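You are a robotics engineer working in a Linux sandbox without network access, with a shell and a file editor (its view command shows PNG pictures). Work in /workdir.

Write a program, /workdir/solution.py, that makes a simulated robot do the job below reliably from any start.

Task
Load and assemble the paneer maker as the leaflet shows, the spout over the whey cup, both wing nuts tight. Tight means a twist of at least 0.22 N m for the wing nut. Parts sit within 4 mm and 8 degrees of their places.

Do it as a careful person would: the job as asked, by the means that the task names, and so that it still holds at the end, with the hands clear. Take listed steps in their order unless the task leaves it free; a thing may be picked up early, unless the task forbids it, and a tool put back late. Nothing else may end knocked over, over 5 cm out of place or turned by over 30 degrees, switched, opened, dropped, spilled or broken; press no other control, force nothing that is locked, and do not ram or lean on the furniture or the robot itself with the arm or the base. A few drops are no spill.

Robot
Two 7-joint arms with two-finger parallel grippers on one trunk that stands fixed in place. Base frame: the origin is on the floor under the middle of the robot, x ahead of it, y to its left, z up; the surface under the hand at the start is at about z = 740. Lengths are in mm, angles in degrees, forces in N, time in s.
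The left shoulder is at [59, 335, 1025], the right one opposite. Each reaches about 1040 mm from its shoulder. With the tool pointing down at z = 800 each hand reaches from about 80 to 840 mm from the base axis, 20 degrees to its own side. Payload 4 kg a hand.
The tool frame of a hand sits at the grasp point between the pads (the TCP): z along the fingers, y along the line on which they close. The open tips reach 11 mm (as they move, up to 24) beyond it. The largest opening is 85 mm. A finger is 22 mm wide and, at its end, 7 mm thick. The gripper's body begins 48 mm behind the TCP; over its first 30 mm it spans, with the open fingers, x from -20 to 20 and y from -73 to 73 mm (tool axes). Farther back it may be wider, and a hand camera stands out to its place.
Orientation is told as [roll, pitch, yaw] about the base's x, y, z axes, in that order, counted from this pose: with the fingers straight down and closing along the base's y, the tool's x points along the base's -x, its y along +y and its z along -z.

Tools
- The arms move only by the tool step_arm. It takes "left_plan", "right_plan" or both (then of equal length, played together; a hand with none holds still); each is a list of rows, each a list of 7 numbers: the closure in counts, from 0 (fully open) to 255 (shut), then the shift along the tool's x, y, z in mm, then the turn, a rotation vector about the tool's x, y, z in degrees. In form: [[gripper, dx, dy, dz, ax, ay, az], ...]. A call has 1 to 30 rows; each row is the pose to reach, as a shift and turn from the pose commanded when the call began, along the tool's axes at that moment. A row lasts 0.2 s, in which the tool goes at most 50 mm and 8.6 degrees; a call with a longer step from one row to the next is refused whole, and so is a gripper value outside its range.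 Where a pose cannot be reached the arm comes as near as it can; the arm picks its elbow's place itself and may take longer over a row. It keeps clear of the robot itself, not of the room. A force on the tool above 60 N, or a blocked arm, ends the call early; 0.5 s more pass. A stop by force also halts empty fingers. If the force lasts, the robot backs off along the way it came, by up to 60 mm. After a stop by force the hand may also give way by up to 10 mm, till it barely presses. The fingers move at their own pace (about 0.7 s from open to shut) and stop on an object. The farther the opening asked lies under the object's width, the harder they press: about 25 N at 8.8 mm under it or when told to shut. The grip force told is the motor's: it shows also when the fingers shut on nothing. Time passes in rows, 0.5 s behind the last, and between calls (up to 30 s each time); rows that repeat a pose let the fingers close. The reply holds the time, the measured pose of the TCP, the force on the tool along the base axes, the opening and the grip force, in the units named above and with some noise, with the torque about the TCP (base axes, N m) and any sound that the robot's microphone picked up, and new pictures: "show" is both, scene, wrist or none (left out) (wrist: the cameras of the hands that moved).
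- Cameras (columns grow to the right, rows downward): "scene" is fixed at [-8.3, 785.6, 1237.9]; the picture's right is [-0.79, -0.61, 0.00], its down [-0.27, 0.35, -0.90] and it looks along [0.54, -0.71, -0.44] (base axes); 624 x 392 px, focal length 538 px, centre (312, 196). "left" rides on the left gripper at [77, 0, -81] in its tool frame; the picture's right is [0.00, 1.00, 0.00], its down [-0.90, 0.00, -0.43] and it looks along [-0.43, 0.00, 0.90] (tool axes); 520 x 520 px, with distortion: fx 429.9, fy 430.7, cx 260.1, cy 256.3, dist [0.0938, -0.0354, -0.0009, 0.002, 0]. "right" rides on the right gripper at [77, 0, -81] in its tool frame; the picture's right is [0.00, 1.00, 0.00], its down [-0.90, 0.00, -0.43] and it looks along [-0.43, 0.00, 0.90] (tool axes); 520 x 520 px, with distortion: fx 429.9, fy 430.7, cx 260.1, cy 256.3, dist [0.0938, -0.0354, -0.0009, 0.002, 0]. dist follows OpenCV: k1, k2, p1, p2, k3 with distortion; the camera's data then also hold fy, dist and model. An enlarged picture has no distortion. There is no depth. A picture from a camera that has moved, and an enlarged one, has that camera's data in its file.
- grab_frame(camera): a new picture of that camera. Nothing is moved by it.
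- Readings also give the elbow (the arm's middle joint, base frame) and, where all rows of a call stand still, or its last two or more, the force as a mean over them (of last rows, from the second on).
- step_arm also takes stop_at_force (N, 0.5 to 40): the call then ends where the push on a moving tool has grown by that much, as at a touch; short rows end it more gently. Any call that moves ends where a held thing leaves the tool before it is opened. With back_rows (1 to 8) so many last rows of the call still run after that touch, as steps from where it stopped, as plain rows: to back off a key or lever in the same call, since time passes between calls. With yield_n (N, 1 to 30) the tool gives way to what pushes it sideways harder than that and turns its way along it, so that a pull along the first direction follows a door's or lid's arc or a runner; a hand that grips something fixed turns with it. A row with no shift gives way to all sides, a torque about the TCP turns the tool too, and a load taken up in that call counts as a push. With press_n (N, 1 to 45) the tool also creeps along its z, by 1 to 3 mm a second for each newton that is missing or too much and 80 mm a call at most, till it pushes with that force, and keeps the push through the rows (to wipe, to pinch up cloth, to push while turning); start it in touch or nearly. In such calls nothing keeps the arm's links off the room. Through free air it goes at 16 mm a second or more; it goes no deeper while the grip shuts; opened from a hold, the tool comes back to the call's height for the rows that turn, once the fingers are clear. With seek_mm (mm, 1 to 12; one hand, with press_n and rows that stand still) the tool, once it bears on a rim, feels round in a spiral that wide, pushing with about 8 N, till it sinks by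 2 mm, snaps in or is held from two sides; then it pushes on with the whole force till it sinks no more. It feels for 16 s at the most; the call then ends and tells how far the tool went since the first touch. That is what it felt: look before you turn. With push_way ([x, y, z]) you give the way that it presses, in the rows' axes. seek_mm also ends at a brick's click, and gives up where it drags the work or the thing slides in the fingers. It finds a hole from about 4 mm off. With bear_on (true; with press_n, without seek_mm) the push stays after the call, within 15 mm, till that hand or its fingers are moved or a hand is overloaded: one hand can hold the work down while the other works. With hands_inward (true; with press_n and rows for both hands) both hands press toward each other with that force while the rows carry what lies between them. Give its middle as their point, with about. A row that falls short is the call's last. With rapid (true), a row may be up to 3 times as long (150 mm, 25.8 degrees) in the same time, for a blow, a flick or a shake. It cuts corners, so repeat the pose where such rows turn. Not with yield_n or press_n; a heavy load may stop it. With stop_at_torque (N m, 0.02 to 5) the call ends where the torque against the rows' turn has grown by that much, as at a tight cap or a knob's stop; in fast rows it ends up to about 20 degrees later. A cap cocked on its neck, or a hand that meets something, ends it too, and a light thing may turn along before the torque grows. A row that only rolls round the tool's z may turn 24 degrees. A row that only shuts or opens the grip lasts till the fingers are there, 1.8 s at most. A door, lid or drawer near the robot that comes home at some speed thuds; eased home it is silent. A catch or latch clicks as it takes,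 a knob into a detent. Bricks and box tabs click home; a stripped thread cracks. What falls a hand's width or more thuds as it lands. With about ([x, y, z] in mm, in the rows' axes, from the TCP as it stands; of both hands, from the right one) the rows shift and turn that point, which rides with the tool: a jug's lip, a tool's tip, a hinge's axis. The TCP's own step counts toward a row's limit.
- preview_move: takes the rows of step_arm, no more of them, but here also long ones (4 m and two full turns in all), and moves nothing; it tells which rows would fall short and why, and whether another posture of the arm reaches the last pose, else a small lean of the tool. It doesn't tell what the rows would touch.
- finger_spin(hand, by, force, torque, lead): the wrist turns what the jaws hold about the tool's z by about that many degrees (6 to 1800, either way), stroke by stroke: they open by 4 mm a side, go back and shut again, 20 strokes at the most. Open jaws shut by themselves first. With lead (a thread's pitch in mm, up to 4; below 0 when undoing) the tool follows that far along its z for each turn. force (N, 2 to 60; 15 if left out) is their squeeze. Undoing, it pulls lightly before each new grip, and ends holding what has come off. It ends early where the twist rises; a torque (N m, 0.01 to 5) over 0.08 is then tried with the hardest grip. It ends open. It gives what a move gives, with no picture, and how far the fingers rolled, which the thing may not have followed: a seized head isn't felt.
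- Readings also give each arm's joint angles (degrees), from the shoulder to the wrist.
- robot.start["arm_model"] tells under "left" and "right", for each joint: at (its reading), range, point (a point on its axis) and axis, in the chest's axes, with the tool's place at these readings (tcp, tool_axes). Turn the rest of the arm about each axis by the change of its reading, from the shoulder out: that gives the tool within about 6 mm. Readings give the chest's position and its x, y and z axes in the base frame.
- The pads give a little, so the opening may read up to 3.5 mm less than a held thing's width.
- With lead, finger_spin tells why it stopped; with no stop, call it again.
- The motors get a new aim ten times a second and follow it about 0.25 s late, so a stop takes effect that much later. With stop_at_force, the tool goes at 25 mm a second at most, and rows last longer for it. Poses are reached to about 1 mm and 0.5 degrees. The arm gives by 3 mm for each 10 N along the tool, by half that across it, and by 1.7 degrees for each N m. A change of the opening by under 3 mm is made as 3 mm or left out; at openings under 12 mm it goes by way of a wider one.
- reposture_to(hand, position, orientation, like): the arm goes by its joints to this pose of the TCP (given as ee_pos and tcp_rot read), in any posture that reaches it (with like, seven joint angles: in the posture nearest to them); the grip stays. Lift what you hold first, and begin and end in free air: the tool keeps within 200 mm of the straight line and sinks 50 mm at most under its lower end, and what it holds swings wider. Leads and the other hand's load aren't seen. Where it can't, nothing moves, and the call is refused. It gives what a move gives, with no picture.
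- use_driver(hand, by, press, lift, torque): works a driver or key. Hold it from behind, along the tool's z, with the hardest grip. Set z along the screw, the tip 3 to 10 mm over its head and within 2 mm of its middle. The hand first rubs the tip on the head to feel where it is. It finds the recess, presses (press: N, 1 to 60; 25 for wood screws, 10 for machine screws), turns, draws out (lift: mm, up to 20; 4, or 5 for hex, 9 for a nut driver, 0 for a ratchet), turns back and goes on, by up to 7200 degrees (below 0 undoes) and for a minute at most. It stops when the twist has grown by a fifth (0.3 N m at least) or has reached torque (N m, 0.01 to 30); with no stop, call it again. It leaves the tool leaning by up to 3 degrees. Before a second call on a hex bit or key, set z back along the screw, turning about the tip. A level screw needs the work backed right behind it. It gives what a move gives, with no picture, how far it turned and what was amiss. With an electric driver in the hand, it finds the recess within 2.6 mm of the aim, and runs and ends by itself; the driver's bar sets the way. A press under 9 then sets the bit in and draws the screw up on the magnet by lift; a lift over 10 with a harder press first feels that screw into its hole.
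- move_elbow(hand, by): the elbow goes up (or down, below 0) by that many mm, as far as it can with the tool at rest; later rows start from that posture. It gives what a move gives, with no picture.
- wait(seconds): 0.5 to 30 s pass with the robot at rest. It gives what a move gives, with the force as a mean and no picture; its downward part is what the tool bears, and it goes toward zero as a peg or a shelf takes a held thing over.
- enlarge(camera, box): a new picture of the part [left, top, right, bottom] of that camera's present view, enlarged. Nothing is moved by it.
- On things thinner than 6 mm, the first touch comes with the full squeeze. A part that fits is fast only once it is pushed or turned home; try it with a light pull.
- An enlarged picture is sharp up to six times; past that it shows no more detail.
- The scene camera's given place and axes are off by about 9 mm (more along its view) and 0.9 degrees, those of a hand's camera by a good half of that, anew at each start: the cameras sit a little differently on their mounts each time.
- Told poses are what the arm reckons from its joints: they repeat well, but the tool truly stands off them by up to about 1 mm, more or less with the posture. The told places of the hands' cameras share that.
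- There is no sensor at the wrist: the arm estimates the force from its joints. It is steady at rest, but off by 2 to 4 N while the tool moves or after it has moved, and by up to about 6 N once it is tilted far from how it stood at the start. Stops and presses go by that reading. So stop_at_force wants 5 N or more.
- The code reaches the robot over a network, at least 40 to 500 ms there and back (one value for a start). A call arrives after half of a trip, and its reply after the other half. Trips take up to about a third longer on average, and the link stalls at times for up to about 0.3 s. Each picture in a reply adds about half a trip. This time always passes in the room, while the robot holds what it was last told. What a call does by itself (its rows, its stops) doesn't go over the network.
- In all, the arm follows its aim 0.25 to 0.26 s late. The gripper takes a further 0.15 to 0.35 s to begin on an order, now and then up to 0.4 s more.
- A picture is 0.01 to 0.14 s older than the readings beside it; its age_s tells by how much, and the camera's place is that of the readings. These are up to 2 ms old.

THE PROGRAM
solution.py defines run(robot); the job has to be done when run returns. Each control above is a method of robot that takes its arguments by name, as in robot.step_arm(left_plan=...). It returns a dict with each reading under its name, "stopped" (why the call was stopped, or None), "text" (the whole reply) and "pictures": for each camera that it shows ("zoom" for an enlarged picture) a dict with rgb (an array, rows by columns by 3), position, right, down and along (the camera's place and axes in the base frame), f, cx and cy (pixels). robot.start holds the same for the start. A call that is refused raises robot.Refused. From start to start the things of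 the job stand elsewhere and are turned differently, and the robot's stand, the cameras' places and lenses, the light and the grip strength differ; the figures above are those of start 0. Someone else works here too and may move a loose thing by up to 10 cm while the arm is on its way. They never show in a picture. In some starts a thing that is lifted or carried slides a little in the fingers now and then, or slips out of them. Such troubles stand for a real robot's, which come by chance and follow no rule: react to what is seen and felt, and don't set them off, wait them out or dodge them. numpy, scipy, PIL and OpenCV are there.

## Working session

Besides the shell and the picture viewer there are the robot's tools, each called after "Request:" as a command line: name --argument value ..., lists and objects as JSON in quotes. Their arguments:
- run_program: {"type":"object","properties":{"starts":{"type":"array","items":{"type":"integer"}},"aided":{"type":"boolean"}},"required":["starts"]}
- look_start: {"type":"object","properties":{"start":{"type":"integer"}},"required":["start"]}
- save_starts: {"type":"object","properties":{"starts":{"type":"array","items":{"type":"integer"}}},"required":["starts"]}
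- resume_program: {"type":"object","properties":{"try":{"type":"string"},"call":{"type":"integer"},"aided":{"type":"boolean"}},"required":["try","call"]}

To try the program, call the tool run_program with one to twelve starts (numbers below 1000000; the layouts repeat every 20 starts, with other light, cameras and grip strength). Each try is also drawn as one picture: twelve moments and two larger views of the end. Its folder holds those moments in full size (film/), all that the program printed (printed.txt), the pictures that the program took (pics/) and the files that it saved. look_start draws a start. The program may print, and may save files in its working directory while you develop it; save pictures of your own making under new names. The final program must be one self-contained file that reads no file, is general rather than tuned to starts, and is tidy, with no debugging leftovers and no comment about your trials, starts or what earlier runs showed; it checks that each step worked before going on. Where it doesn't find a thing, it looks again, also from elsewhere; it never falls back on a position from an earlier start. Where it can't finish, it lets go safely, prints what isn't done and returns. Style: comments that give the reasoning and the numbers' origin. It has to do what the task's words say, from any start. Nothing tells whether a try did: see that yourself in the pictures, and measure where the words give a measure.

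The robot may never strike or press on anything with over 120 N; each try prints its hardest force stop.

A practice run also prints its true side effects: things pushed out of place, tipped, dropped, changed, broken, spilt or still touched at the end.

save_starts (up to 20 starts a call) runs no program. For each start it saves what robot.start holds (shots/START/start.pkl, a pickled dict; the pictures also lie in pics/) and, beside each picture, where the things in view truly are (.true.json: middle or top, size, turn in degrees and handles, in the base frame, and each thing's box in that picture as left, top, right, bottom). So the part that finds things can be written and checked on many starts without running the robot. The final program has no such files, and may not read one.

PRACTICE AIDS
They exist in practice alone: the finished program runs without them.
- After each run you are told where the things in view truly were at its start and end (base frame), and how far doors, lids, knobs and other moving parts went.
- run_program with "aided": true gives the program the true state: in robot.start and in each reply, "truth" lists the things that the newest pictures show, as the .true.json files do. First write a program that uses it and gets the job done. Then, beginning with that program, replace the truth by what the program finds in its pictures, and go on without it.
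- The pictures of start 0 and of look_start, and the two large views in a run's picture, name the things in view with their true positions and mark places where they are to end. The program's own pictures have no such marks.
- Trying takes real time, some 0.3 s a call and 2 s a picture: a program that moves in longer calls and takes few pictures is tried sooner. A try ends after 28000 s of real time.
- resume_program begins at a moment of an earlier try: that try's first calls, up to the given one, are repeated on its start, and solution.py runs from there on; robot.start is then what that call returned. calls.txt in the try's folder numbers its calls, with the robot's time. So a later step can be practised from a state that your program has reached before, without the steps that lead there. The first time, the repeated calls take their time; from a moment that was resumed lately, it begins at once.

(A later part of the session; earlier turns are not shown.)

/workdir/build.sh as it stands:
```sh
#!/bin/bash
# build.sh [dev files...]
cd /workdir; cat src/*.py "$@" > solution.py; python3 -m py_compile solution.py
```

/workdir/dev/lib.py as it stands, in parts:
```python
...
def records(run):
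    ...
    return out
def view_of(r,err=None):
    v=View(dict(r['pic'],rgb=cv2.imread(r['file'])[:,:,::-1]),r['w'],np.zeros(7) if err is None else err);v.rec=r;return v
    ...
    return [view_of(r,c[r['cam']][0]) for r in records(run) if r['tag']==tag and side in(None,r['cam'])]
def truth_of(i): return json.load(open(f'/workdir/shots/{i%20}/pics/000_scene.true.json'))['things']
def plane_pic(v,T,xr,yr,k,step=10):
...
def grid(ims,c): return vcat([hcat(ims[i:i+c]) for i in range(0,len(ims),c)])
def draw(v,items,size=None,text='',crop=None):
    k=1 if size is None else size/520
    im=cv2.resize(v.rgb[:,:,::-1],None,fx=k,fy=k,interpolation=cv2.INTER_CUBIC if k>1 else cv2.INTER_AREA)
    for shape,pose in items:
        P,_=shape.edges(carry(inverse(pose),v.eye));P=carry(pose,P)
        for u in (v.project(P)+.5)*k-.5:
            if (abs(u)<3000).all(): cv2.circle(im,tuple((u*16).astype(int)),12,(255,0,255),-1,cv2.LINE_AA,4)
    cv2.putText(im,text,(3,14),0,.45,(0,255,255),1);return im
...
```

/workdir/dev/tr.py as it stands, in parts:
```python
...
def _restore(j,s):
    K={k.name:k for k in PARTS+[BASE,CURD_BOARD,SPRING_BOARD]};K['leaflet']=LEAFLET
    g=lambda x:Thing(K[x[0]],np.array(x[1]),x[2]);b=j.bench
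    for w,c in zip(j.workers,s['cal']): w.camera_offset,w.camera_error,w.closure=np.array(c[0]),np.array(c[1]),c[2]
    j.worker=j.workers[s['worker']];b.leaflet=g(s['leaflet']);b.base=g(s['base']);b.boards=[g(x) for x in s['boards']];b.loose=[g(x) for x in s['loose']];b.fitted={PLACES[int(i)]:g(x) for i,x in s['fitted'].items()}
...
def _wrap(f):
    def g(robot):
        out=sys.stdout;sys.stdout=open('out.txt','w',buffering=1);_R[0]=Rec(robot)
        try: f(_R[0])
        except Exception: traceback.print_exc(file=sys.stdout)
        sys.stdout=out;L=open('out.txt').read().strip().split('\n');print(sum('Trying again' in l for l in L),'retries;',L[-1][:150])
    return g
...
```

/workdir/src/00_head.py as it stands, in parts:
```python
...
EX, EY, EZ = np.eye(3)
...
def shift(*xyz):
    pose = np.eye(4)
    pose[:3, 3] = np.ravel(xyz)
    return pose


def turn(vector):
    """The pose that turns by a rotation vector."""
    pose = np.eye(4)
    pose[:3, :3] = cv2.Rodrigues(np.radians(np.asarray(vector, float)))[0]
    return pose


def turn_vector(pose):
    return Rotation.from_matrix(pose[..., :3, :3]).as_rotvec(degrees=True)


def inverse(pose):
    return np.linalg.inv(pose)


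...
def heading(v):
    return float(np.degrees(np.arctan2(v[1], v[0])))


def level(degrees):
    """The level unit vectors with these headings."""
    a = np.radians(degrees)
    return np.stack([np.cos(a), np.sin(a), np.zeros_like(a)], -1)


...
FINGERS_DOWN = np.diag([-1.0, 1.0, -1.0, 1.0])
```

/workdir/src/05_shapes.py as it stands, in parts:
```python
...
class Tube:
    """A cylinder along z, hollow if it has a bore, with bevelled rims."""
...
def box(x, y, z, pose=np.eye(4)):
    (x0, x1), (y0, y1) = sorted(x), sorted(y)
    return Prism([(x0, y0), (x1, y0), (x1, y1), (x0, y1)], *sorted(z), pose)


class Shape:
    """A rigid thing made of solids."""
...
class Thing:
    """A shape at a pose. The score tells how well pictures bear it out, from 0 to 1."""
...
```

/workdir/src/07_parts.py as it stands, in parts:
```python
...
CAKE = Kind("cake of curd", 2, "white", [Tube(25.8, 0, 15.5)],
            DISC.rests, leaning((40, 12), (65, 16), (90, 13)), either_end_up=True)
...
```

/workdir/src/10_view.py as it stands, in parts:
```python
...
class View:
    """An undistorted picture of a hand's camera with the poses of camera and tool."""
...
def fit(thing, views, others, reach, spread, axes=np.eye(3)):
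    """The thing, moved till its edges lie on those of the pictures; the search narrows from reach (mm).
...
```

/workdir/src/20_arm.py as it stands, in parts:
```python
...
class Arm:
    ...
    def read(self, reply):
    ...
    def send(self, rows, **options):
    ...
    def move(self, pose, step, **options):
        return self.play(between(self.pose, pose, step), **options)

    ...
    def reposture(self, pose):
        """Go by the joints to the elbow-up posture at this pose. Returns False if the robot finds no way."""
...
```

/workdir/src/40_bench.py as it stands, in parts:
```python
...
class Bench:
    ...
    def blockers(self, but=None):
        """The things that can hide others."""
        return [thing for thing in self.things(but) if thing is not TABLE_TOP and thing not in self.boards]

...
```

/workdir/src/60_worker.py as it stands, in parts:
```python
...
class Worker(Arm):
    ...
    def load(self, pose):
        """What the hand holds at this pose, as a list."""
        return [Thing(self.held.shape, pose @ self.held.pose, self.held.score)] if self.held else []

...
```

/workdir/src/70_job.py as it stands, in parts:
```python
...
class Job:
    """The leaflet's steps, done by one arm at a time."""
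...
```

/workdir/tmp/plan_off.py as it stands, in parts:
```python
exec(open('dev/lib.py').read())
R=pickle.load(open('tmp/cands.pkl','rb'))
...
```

View /workdir/tmp/o.png

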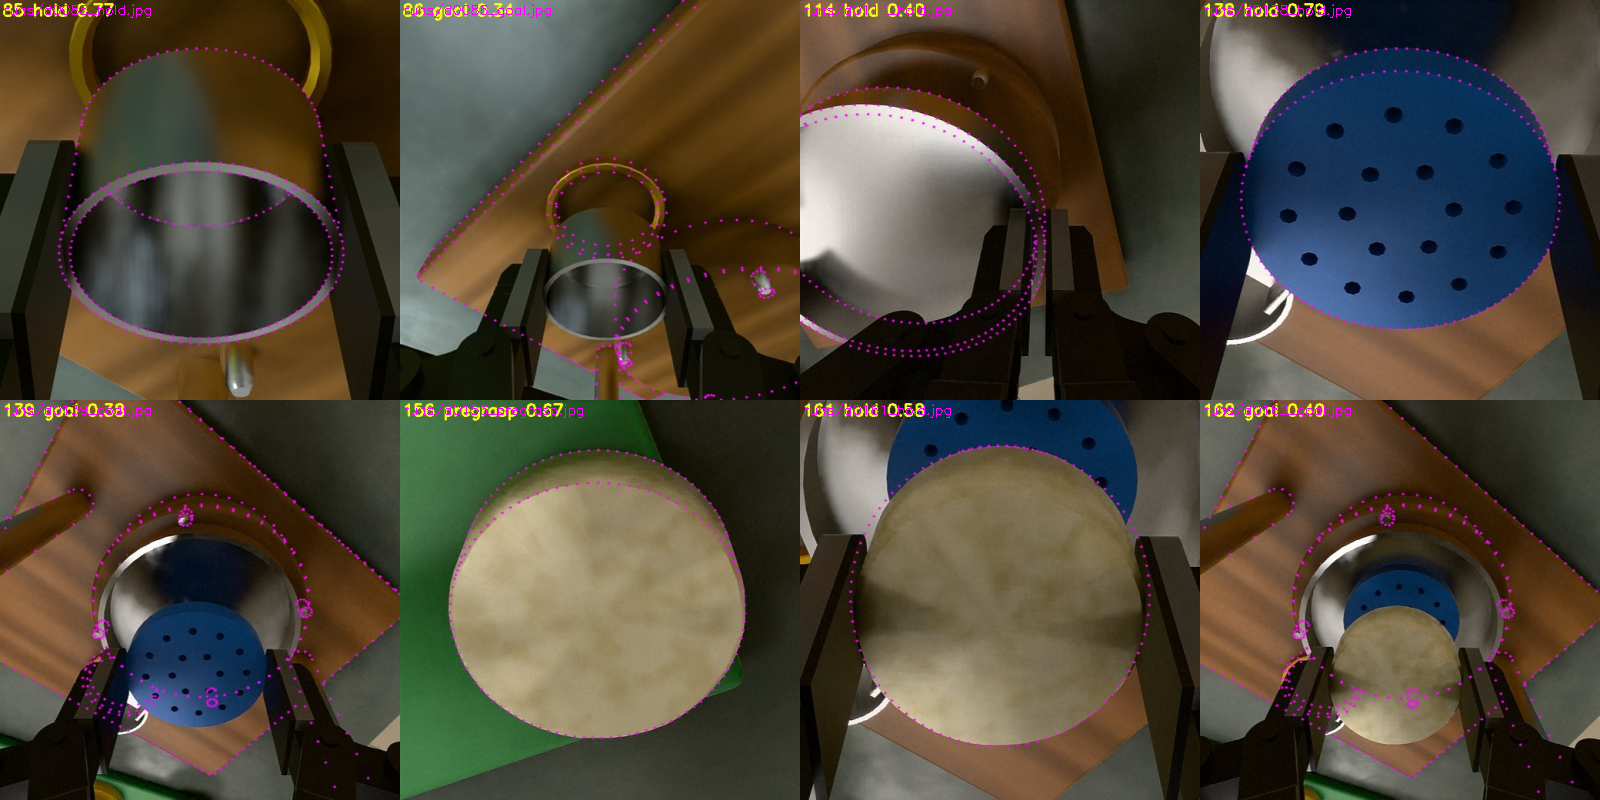

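```bash
cd /workdir && cat > dev/x3.py <<'E'
def _x(robot):
    j=Job(robot);A=j.workers[1]
    for w in j.workers:
        w.move(shift(0,0,1120-w.pose[2,3])@w.pose,40);w.reposture(w.parking)
    rng=np.random.default_rng(1)
    for X in([480,-250,930],[640,-30,1030]):
        aim=shift(X)@turn(150*EZ)@FINGERS_DOWN;A.reposture(shift(0,0,50)@aim);A.reposture(aim)
        def go(d,n,**k):
            nonlocal aim
            new=shift(d)@aim;S=inverse(aim)@np.array([shift(np.array(d)*(i+1)/n)@aim for i in range(n)]);A.send(np.hstack([S[:,:3,3],0*S[:,:3,3]]),**k);aim=new
            e=[(A.pose-aim)[:3,3]]
            for m in(1,3,10): A.send(np.zeros((m,6)));e.append((A.pose-aim)[:3,3])
            print(np.round(d,1),*[x.round(1) for x in e],turn_vector(A.pose@inverse(aim)).round(1),A.force,A.joints[2])
        go([0,0,0],1)
        for d in([40,0,0],[-40,0,0],[0,40,0],[0,-40,0],[0,0,40],[0,0,-40],[0,0,40]): go(d,4)
        for i in range(4): go([0,0,-10],6,stop_at_force=7)
        for d in([.5,0,0],[.5,0,0],[-.5,0,0],[-.5,0,0],[0,.5,0],[0,.5,0],[0,-.5,0],[0,-.5,0],[0,0,-2],[0,0,-2]): go(d,1)
run=_wrap(_x)
E
./build.sh dev/rec.py dev/tr.py dev/x3.py
python3 - <<'E'
s=open('dev/lib.py').read()
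a=s.index("def view_of");b=s.index("def truth_of")
s=s[:a]+'''def states(run): return {i:(n,s) for i,n,s in map(eval,open(run+'/states.txt'))}
def run_of(i): return glob.glob(f'/workdir/runs/00[678]_start{i}')[0]
@functools.cache
def _recs(run): return {r['n']:r for r in records(run)},states(run)[min(states(run))][1]['cal']
def view(run,n):
    R,cal=_recs(run);r=R[n];o,e,_=cal[r['cam']=='right']
    return View(dict(r['pic'],rgb=cv2.imread(r['file'])[:,:,::-1]),r['cam'],r['w'],np.array(o),np.array(e))
exec(open('/workdir/dev/tr.py').read())
class Fake:
    start=pickle.load(open('/workdir/shots/0/start.pkl','rb'))
def job_at(run,i):
    j=Job(Fake);_restore(j,states(run)[i][1]);return j
'''+s[b:s.index("def draw(")]
open('dev/lib.py','w').write(s)
E
cat > tmp/e.py <<'E'
exec(open('dev/lib.py').read())
v=view('runs/016_start0',161);H=shift(0,0,22.57)@FINGERS_DOWN
for sy in(.9,.92,.94):
  for sx in(1,1.02,1.04,1.06,1.08):
    t=Thing(CAKE,v.tool@np.diag([sx,sy,1,1])@H);f=fit(t,[v],[],2,(1.5,.4,.3,.3,.3,.3),v.tool[:3,:3]);print(sx,sy,'%.2f'%f.score,v.tool[:3,:3].T@(f.middle-t.middle))
E
python3 tmp/e.py
```

```text
1 0.9 0.51 [ 0.31 -0.02 -0.3 ]
1.02 0.9 0.52 [-0.18  0.03  0.16]
1.04 0.9 0.42 [ 0.46 -0.11  0.07]
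1.06 0.9 0.38 [ 0.98 -0.12  0.03]
1.08 0.9 0.33 [ 1.43 -0.17  0.01]
1 0.92 0.54 [ 0.27  0.07 -0.19]
1.02 0.92 0.50 [-0.25  0.07  0.25]
1.04 0.92 0.40 [ 0.58 -0.03  0.12]
1.06 0.92 0.39 [ 1.12 -0.01  0.1 ]
1.08 0.92 0.38 [ 1.54 -0.06  0.12]
1 0.94 0.48 [-0.01  0.2   0.04]
1.02 0.94 0.48 [-0.52  0.22  0.46]
1.04 0.94 0.38 [-0.83  0.18 -0.01]
1.06 0.94 0.37 [-1.23  0.18 -0.09]
1.08 0.94 0.33 [ 1.63 -0.35  0.19]
```

Request:
run_program --starts '[0]' --aided true

```text
start 0: the program ran to its end; ended at 356 s after 184 calls; force stops 0; side effects: none; picture: runs/017_start0/film.png
truly, at the start (base frame, mm): paneer maker base middle [468.0, 32.0, 846.0], turned 169.0 degrees; drip dish middle [606.0, 411.0, 759.0], turned -40.0 degrees; whey cup middle [344.0, -166.0, 762.0], turned 71.0 degrees; drain disc middle [378.0, 370.0, 754.0], turned 103.0 degrees; cake of curd middle [474.0, 343.0, 758.0], turned -72.0 degrees; drain disc middle [474.0, 450.0, 754.0], turned -84.0 degrees; cake of curd middle [369.0, 218.0, 758.0], turned 9.0 degrees; cheese hoop middle [561.0, 238.0, 781.0], turned 23.0 degrees; follower middle [451.0, 232.0, 768.0], turned 13.0 degrees; press bar middle [580.0, -236.0, 757.0], turned -76.0 degrees; spring seat middle [319.0, -354.0, 750.0], turned 89.0 degrees; press spring middle [399.0, -175.0, 765.0], turned 130.0 degrees; thick washer middle [477.0, -172.0, 752.0], turned 149.0 degrees; spring seat middle [464.0, -231.0, 754.0], turned -19.0 degrees; press spring middle [512.0, -289.0, 765.0], turned 164.0 degrees; thick washer middle [510.0, -348.0, 752.0], turned -173.0 degrees
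truly, at the end (base frame, mm): paneer maker base middle [468.0, 32.0, 846.0], turned 169.0 degrees; drip dish middle [606.0, 411.0, 759.0], turned -40.0 degrees; whey cup middle [344.0, -166.0, 762.0], turned 71.0 degrees; drain disc middle [378.0, 370.0, 754.0], turned 103.0 degrees; cake of curd middle [474.0, 343.0, 758.0], turned -72.0 degrees; drain disc middle [474.0, 450.0, 754.0], turned -84.0 degrees; cake of curd middle [369.0, 218.0, 758.0], turned 9.0 degrees; cheese hoop middle [561.0, 238.0, 781.0], turned 23.0 degrees; follower middle [451.0, 232.0, 768.0], turned 13.0 degrees; press bar middle [580.0, -236.0, 757.0], turned -76.0 degrees; spring seat middle [319.0, -354.0, 750.0], turned 89.0 degrees; press spring middle [399.0, -175.0, 765.0], turned 130.0 degrees; thick washer middle [477.0, -172.0, 752.0], turned 149.0 degrees; spring seat middle [464.0, -231.0, 754.0], turned -19.0 degrees; press spring middle [512.0, -289.0, 765.0], turned 164.0 degrees; thick washer middle [510.0, -348.0, 752.0], turned -173.0 degrees
0 retries; [ 0  0 -2] [-26.4  -0.4  -0.4] [-26.3  -0.4   0. ] [-26.3  -0.4  -0.1] [-26.3  -0.4  -0.1] [ 0.1 -0.  -0. ] [-2.1  2.   3.3] 4.7
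```

```bash
cd /workdir && cat runs/017_start0/out.txt
```

```text
[0 0 0] [-0.3 -0.2  0.6] [-0.3 -0.2  0.5] [-0.3 -0.2  0.5] [-0.3 -0.2  0.5] [ 0.1 -0.  -0. ] [0.6 0.7 2.9] -1.4
[40  0  0] [-0.1  0.1  0.2] [-0.2  0.1  0.1] [-0.2  0.1  0.1] [-0.2  0.1  0.1] [ 0.1 -0.  -0. ] [-0.5  0.9  1.6] -1.0
[-40   0   0] [-0.8  0.1  0.4] [-0.4  0.   0. ] [-0.4  0.   0.1] [-0.4  0.   0.1] [ 0.1 -0.  -0. ] [-0.6 -0.1  2. ] -1.2
[ 0 40  0] [0.3 0.2 0.2] [ 0.2  0.1 -0.3] [ 0.2  0.1 -0.3] [ 0.2  0.1 -0.3] [ 0.1 -0.  -0. ] [-0.8  0.4  0.8] -1.7
[  0 -40   0] [-0.6 -0.2 -0.1] [-0.5  0.2 -0.1] [-0.5  0.2 -0.1] [-0.4  0.1 -0.1] [ 0.1 -0.  -0. ] [0.7 2.1 2.4] -1.0
[ 0  0 40] [-0.7  0.   0. ] [-0.6  0.  -0.4] [-0.6  0.  -0.3] [-0.6  0.  -0.3] [ 0.1 -0.  -0. ] [-1.7  0.2  1.1] -1.0
[  0   0 -40] [ 0.   0.1 -0.3] [0.1 0.1 0. ] [ 0.1  0.1 -0.1] [0.1 0.1 0. ] [ 0.1 -0.  -0. ] [0.1 0.4 2.8] -0.9
[ 0  0 40] [0.1 0.2 0.3] [ 0.1  0.2 -0.1] [0.1 0.2 0. ] [0.1 0.2 0. ] [ 0.1 -0.  -0. ] [-0.6  1.2  0.7] -0.8
[  0   0 -10] [0.  0.  0.3] [0.  0.  0.4] [0.  0.  0.3] [0.  0.  0.3] [ 0.1 -0.  -0. ] [1.3 1.2 3.4] -0.8
[  0   0 -10] [0.1 0.  0.1] [0.3 0.  0.3] [0.3 0.  0.3] [0.3 0.  0.3] [ 0.1 -0.  -0. ] [0.6 1.4 2.2] -0.8
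[  0   0 -10] [ 0.2 -0.2  0.3] [ 0.3 -0.2  0.4] [ 0.2 -0.3  0.4] [ 0.2 -0.2  0.4] [ 0.1 -0.  -0. ] [-0.4  0.7  1.9] -0.8
[  0   0 -10] [-0.3 -0.7  0.2] [-0.1 -0.7  0.5] [-0.1 -0.6  0.4] [-0.1 -0.6  0.4] [ 0.1 -0.  -0. ] [1.6 0.7 3.2] -0.8
[0.5 0.  0. ] [-0.6 -0.6  0.4] [-0.6 -0.6  0.4] [-0.6 -0.6  0.4] [-0.6 -0.6  0.4] [ 0.1 -0.  -0. ] [1.5 0.7 3.2] -0.8
[0.5 0.  0. ] [-0.3  0.3  0.4] [-0.3  0.3  0.4] [-0.3  0.2  0.4] [-0.3  0.2  0.4] [ 0.1 -0.  -0. ] [0.9 0.3 3.2] -0.8
[-0.5  0.   0. ] [0.2 0.3 0.4] [0.2 0.3 0.4] [0.2 0.3 0.4] [0.2 0.2 0.4] [ 0.1 -0.  -0. ] [0.9 0.3 3.1] -0.8
[-0.5  0.   0. ] [ 0.2 -0.2  0.4] [ 0.2 -0.1  0.1] [ 0.3 -0.1  0.1] [ 0.2 -0.1  0.1] [ 0.1 -0.  -0. ] [1.  0.4 2.7] -0.8
[0.  0.5 0. ] [ 0.3 -0.6  0.1] [ 0.3 -0.6  0.1] [ 0.2 -0.6  0.1] [ 0.3 -0.6  0.1] [ 0.1 -0.  -0. ] [1.  0.3 2.8] -0.8
[0.  0.5 0. ] [-0.5  0.   0. ] [-0.5 -0.1  0. ] [-0.5 -0.1  0. ] [-0.5 -0.1  0. ] [ 0.1 -0.  -0. ] [0.7 0.6 1.1] -0.8
[ 0.  -0.5  0. ] [-0.5  0.4  0. ] [-0.5  0.4  0. ] [-0.5  0.4  0. ] [-0.5  0.4  0. ] [ 0.1 -0.  -0. ] [0.7 0.5 1. ] -0.8
[ 0.  -0.5  0. ] [ 0.2 -0.1  0.1] [ 0.1 -0.1  0.2] [ 0.1 -0.1  0.1] [ 0.1 -0.1  0.1] [ 0.1 -0.  -0. ] [-0.5  0.9  2. ] -0.8
[ 0  0 -2] [ 0.  -0.1 -0.3] [ 0.  -0.1  0. ] [ 0.  -0.1 -0.1] [ 0.  -0.1 -0.1] [ 0.1 -0.  -0. ] [-0.7  0.2  0.2] -0.8
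[ 0  0 -2] [0.2 0.  0. ] [0.1 0.  0.2] [0.1 0.  0.1] [0.1 0.  0.1] [ 0.1 -0.  -0. ] [-1.  -0.2  2.2] -0.8
95 REFUSED reposture_to {'hand': 'right', 'position': [640.0, -30.0, 1080.0], 'orientation': [0.0, 0.0, 150.0], 'like': [27.34987578006988, 60.82979556861422, 0.0, 0.0, 1.8212570634796825e-15, 119.17020443138578, -57.34987578006987]} it found no way there; nothing moved
[0 0 0] [ 0.1 -0.1 -0.1] [ 0.1 -0.1 -0.1] [ 0.1 -0.1 -0.2] [ 0.1 -0.1 -0.1] [ 0.1 -0.  -0. ] [ 0.2 -1.3  0.6] 0.8
[40  0  0] [-26.6  -0.7  -0.8] [-26.7  -0.4  -0.5] [-26.7  -0.4  -0.6] [-26.7  -0.4  -0.6] [ 0.  0. -0.] [-2.3 -0.1  2.5] 1.4
[-40   0   0] [-26.1  -0.1   0.1] [-26.   -0.1  -0.1] [-26.   -0.2   0. ] [-26.   -0.1   0. ] [ 0.1 -0.  -0. ] [0.4 1.5 1.6] 4.7
[ 0 40  0] [-27.2  -0.3  -0.5] [-27.2  -0.5  -0.3] [-27.2  -0.5  -0.4] [-27.2  -0.5  -0.4] [ 0.1 -0.  -0. ] [-0.6  1.3  2.3] 4.9
[  0 -40   0] [-26.9   0.   -0.5] [-26.8  -0.1  -0.4] [-26.8  -0.2  -0.4] [-26.8  -0.1  -0.4] [ 0.1 -0.  -0. ] [1.3 3.7 1.5] 4.7
[ 0  0 40] [-26.7  -0.5  -0.3] [-26.7  -0.4  -0.4] [-26.7  -0.4  -0.3] [-26.7  -0.4  -0.3] [ 0.1 -0.  -0. ] [0.7 0.9 1. ] 4.9
[  0   0 -40] [-26.7  -0.2   0.2] [-26.7  -0.3   0.1] [-26.7  -0.3   0.1] [-26.7  -0.3   0.1] [ 0.1 -0.  -0. ] [-0.2 -1.4  3.1] 4.7
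[ 0  0 40] [-26.7  -1.   -0.3] [-27.1  -0.4  -0.4] [-27.1  -0.4  -0.5] [-27.1  -0.4  -0.5] [ 0.1 -0.  -0. ] [0.2 0.8 0. ] 4.9
[  0   0 -10] [-26.5  -0.1  -0.4] [-26.5  -0.1  -0.4] [-26.5  -0.1  -0.4] [-26.5  -0.1  -0.4] [ 0.1 -0.  -0. ] [0.3 0.4 3.9] 4.8
[  0   0 -10] [-26.7  -0.1   0. ] [-26.6  -0.1  -0.1] [-26.6  -0.2  -0.1] [-26.6  -0.1  -0.1] [ 0.1 -0.  -0. ] [-0.1  0.8  2.8] 4.8
[  0   0 -10] [-26.5  -0.2  -0.2] [-26.5  -0.2  -0.2] [-26.5  -0.2  -0.3] [-26.5  -0.2  -0.3] [ 0.1 -0.  -0. ] [ 0.  -0.8  2.5] 4.8
[  0   0 -10] [-26.5  -0.2  -0.1] [-26.6  -0.3  -0.1] [-26.6  -0.3  -0.1] [-26.6  -0.3  -0.1] [ 0.1 -0.  -0. ] [0.7 2.9 2.6] 4.8
[0.5 0.  0. ] [-27.1  -0.3  -0.1] [-27.1  -0.3  -0.1] [-27.1  -0.3  -0.1] [-27.1  -0.3  -0.1] [ 0.1 -0.  -0. ] [0.7 2.8 2.6] 4.7
[0.5 0.  0. ] [-27.6  -0.3  -0.1] [-27.6  -0.3  -0.1] [-27.6  -0.3  -0.1] [-27.6  -0.3  -0.1] [ 0.1 -0.  -0. ] [0.7 2.8 2.6] 4.7
[-0.5  0.   0. ] [-27.1  -0.3  -0.1] [-27.1  -0.3  -0.1] [-27.1  -0.3  -0.1] [-27.1  -0.3  -0.1] [ 0.1 -0.  -0. ] [0.7 2.9 2.6] 4.8
[-0.5  0.   0. ] [-26.6  -0.3  -0.1] [-26.6  -0.3  -0.1] [-26.6  -0.3  -0.1] [-26.6  -0.3  -0.1] [ 0.1 -0.  -0. ] [0.7 2.8 2.6] 4.7
[0.  0.5 0. ] [-26.6  -0.8  -0.1] [-26.6  -0.8  -0.1] [-26.6  -0.8  -0.1] [-26.6  -0.8  -0.1] [ 0.1 -0.  -0. ] [0.7 2.8 2.6] 4.7
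[0.  0.5 0. ] [-27.1  -0.6  -0.1] [-27.1  -0.7   0. ] [-27.1  -0.7   0. ] [-27.1  -0.7   0. ] [ 0.1 -0.  -0. ] [0.4 2.  3.2] 4.8
[ 0.  -0.5  0. ] [-27.1  -0.2   0. ] [-27.1  -0.2   0. ] [-27.1  -0.2   0. ] [-27.1  -0.2   0. ] [ 0.1 -0.  -0. ] [0.3 2.  3.2] 4.7
[ 0.  -0.5  0. ] [-26.2  -0.6   0. ] [-26.3  -0.5  -0.1] [-26.3  -0.5  -0.1] [-26.3  -0.5  -0.1] [ 0.1 -0.  -0. ] [-0.5  2.1  2.8] 4.8
[ 0  0 -2] [-26.6  -0.4  -0.2] [-26.5  -0.3   0.1] [-26.5  -0.4   0. ] [-26.5  -0.4   0. ] [ 0.1 -0.  -0. ] [-0.8  1.9  2.7] 4.7
[ 0  0 -2] [-26.4  -0.4  -0.4] [-26.3  -0.4   0. ] [-26.3  -0.4  -0.1] [-26.3  -0.4  -0.1] [ 0.1 -0.  -0. ] [-2.1  2.   3.3] 4.7
```

```bash
cd /workdir && cat > tmp/e.py <<'E'
exec(open('dev/lib.py').read())
R='runs/016_start0'
wide=lambda a,b:[view(R,n) for n,r in _recs(R)[0].items() if a<n<=b and r['pic']['f']<500]
sets=[(wide(69,73),0),(wide(88,96),1),(wide(96,101),1),(wide(117,125),2),(wide(141,149),3),(wide(85,86),0),(wide(114,115),1),(wide(138,139),2)]
J={i:job_at(R,i) for i in range(4)}
p=dict(sx=105,sy=95,z0=0,z1=20,pr=53.8,pz=50,pb=.6,py=26,ry=-57.5,rr=25.5,rb=22.6,rz=26,r1=7,sz=138,r2=4,tz=212,px=80)
def make(sx,sy,z0,z1,pr,pz,pb,py,ry,rr,rb,rz,r1,sz,r2,tz,px):
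    return Shape(box((-sx,sx),(-sy,sy),(z0,z1)),Tube(pr,20,pz,bevel=pb,at=(0,py)),Tube(rr,20,rz,bore=rb,at=(0,ry)),*[Tube(2.6,50,58.5,at=np.array([0,py])+49.8*level(a)[:2]) for a in(45,135,225,315)],*[Tube(r1,20,sz,at=(x,py)) for x in(px,-px)],*[Tube(r2,sz,tz,bevel=1,at=(x,py)) for x in(px,-px)])
def sc(p,show=0):
    S=make(**p);out=[]
    for V,i in sets:
        b=J[i].bench;t=fit(Thing(S,shift(468,31.6,740)@turn(heading(J[2].bench.base.pose[:,0])*EZ)),V,b.blockers(b.base),2,(2,2,.2,.01,.01,1));out.append(t.score)
        if show:print(V[0].side,len(V),t.pose[:3,3],'%.2f %.2f'%(heading(t.pose[:,0]),t.score))
    return np.mean(out)
print(sc(p,1))
for k in p:
    ds=(-.8,-.4,0,.4,.8) if k not in('pb',) else (-.5,0,.4,.8,1.4);s=[sc(dict(p,**{k:p[k]+d})) for d in ds];p[k]+=ds[np.argmax(s)];print(k,round(p[k],2),(np.array(s)*1000).round())
print(sc(p,1))
v=view(R,86);cv2.imwrite('tmp/o.png',np.hstack([cv2.resize(v.rgb[130:390,0:260,::-1],None,fx=3,fy=3),cv2.resize(view(R,115).rgb[130:390,200:460,::-1],None,fx=3,fy=3)]))
E
python3 tmp/e.py
```

```text
right 2 [468.54  32.07 739.96] 169.43 0.56
right 2 [468.21  31.78 739.94] 169.41 0.32
left 2 [467.75  31.31 740.01] 169.27 0.47
left 2 [467.75  31.25 740.08] 169.35 0.44
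left 2 [468.09  31.65 740.06] 169.35 0.37
right 1 [467.66  31.09 739.95] 169.39 0.27
left 1 [468.01  31.09 740.05] 169.32 0.21
left 1 [467.67  30.73 740.08] 169.80 0.30
0.3690564405888103
sx 105.4 [329. 349. 369. 381. 355.]
sy 95.4 [376. 372. 381. 393. 391.]
z0 -0.8 [395. 393. 393. 391. 388.]
z1 20.4 [370. 382. 395. 400. 385.]
pr 53.4 [391. 406. 400. 388. 386.]
pz 50.8 [403. 403. 406. 404. 411.]
pb 0.6 [407. 411. 393. 382. 371.]
py 25.6 [420. 424. 411. 388. 364.]
ry -57.9 [426. 427. 424. 421. 407.]
rr 25.5 [416. 422. 427. 422. 415.]
rb 22.6 [413. 419. 427. 423. 419.]
rz 26 [422. 425. 427. 426. 425.]
r1 6.6 [421. 428. 427. 417. 408.]
sz 138.8 [426. 427. 428. 429. 429.]
r2 4 [422. 427. 429. 425. 419.]
tz 212 [426. 428. 429. 428. 427.]
px 80 [405. 418. 429. 429. 423.]
right 2 [468.67  31.94 739.92] 169.43 0.51
right 2 [468.14  31.92 739.9 ] 169.66 0.27
left 2 [467.75  31.29 739.95] 169.29 0.50
left 2 [467.61  31.09 739.89] 169.34 0.42
left 2 [467.82  31.28 739.93] 169.26 0.52
right 1 [468.62  30.44 739.99] 169.42 0.35
left 1 [468.09  31.47 739.95] 169.33 0.35
left 1 [467.62  30.95 740.02] 169.29 0.51
0.42922866218793443
```

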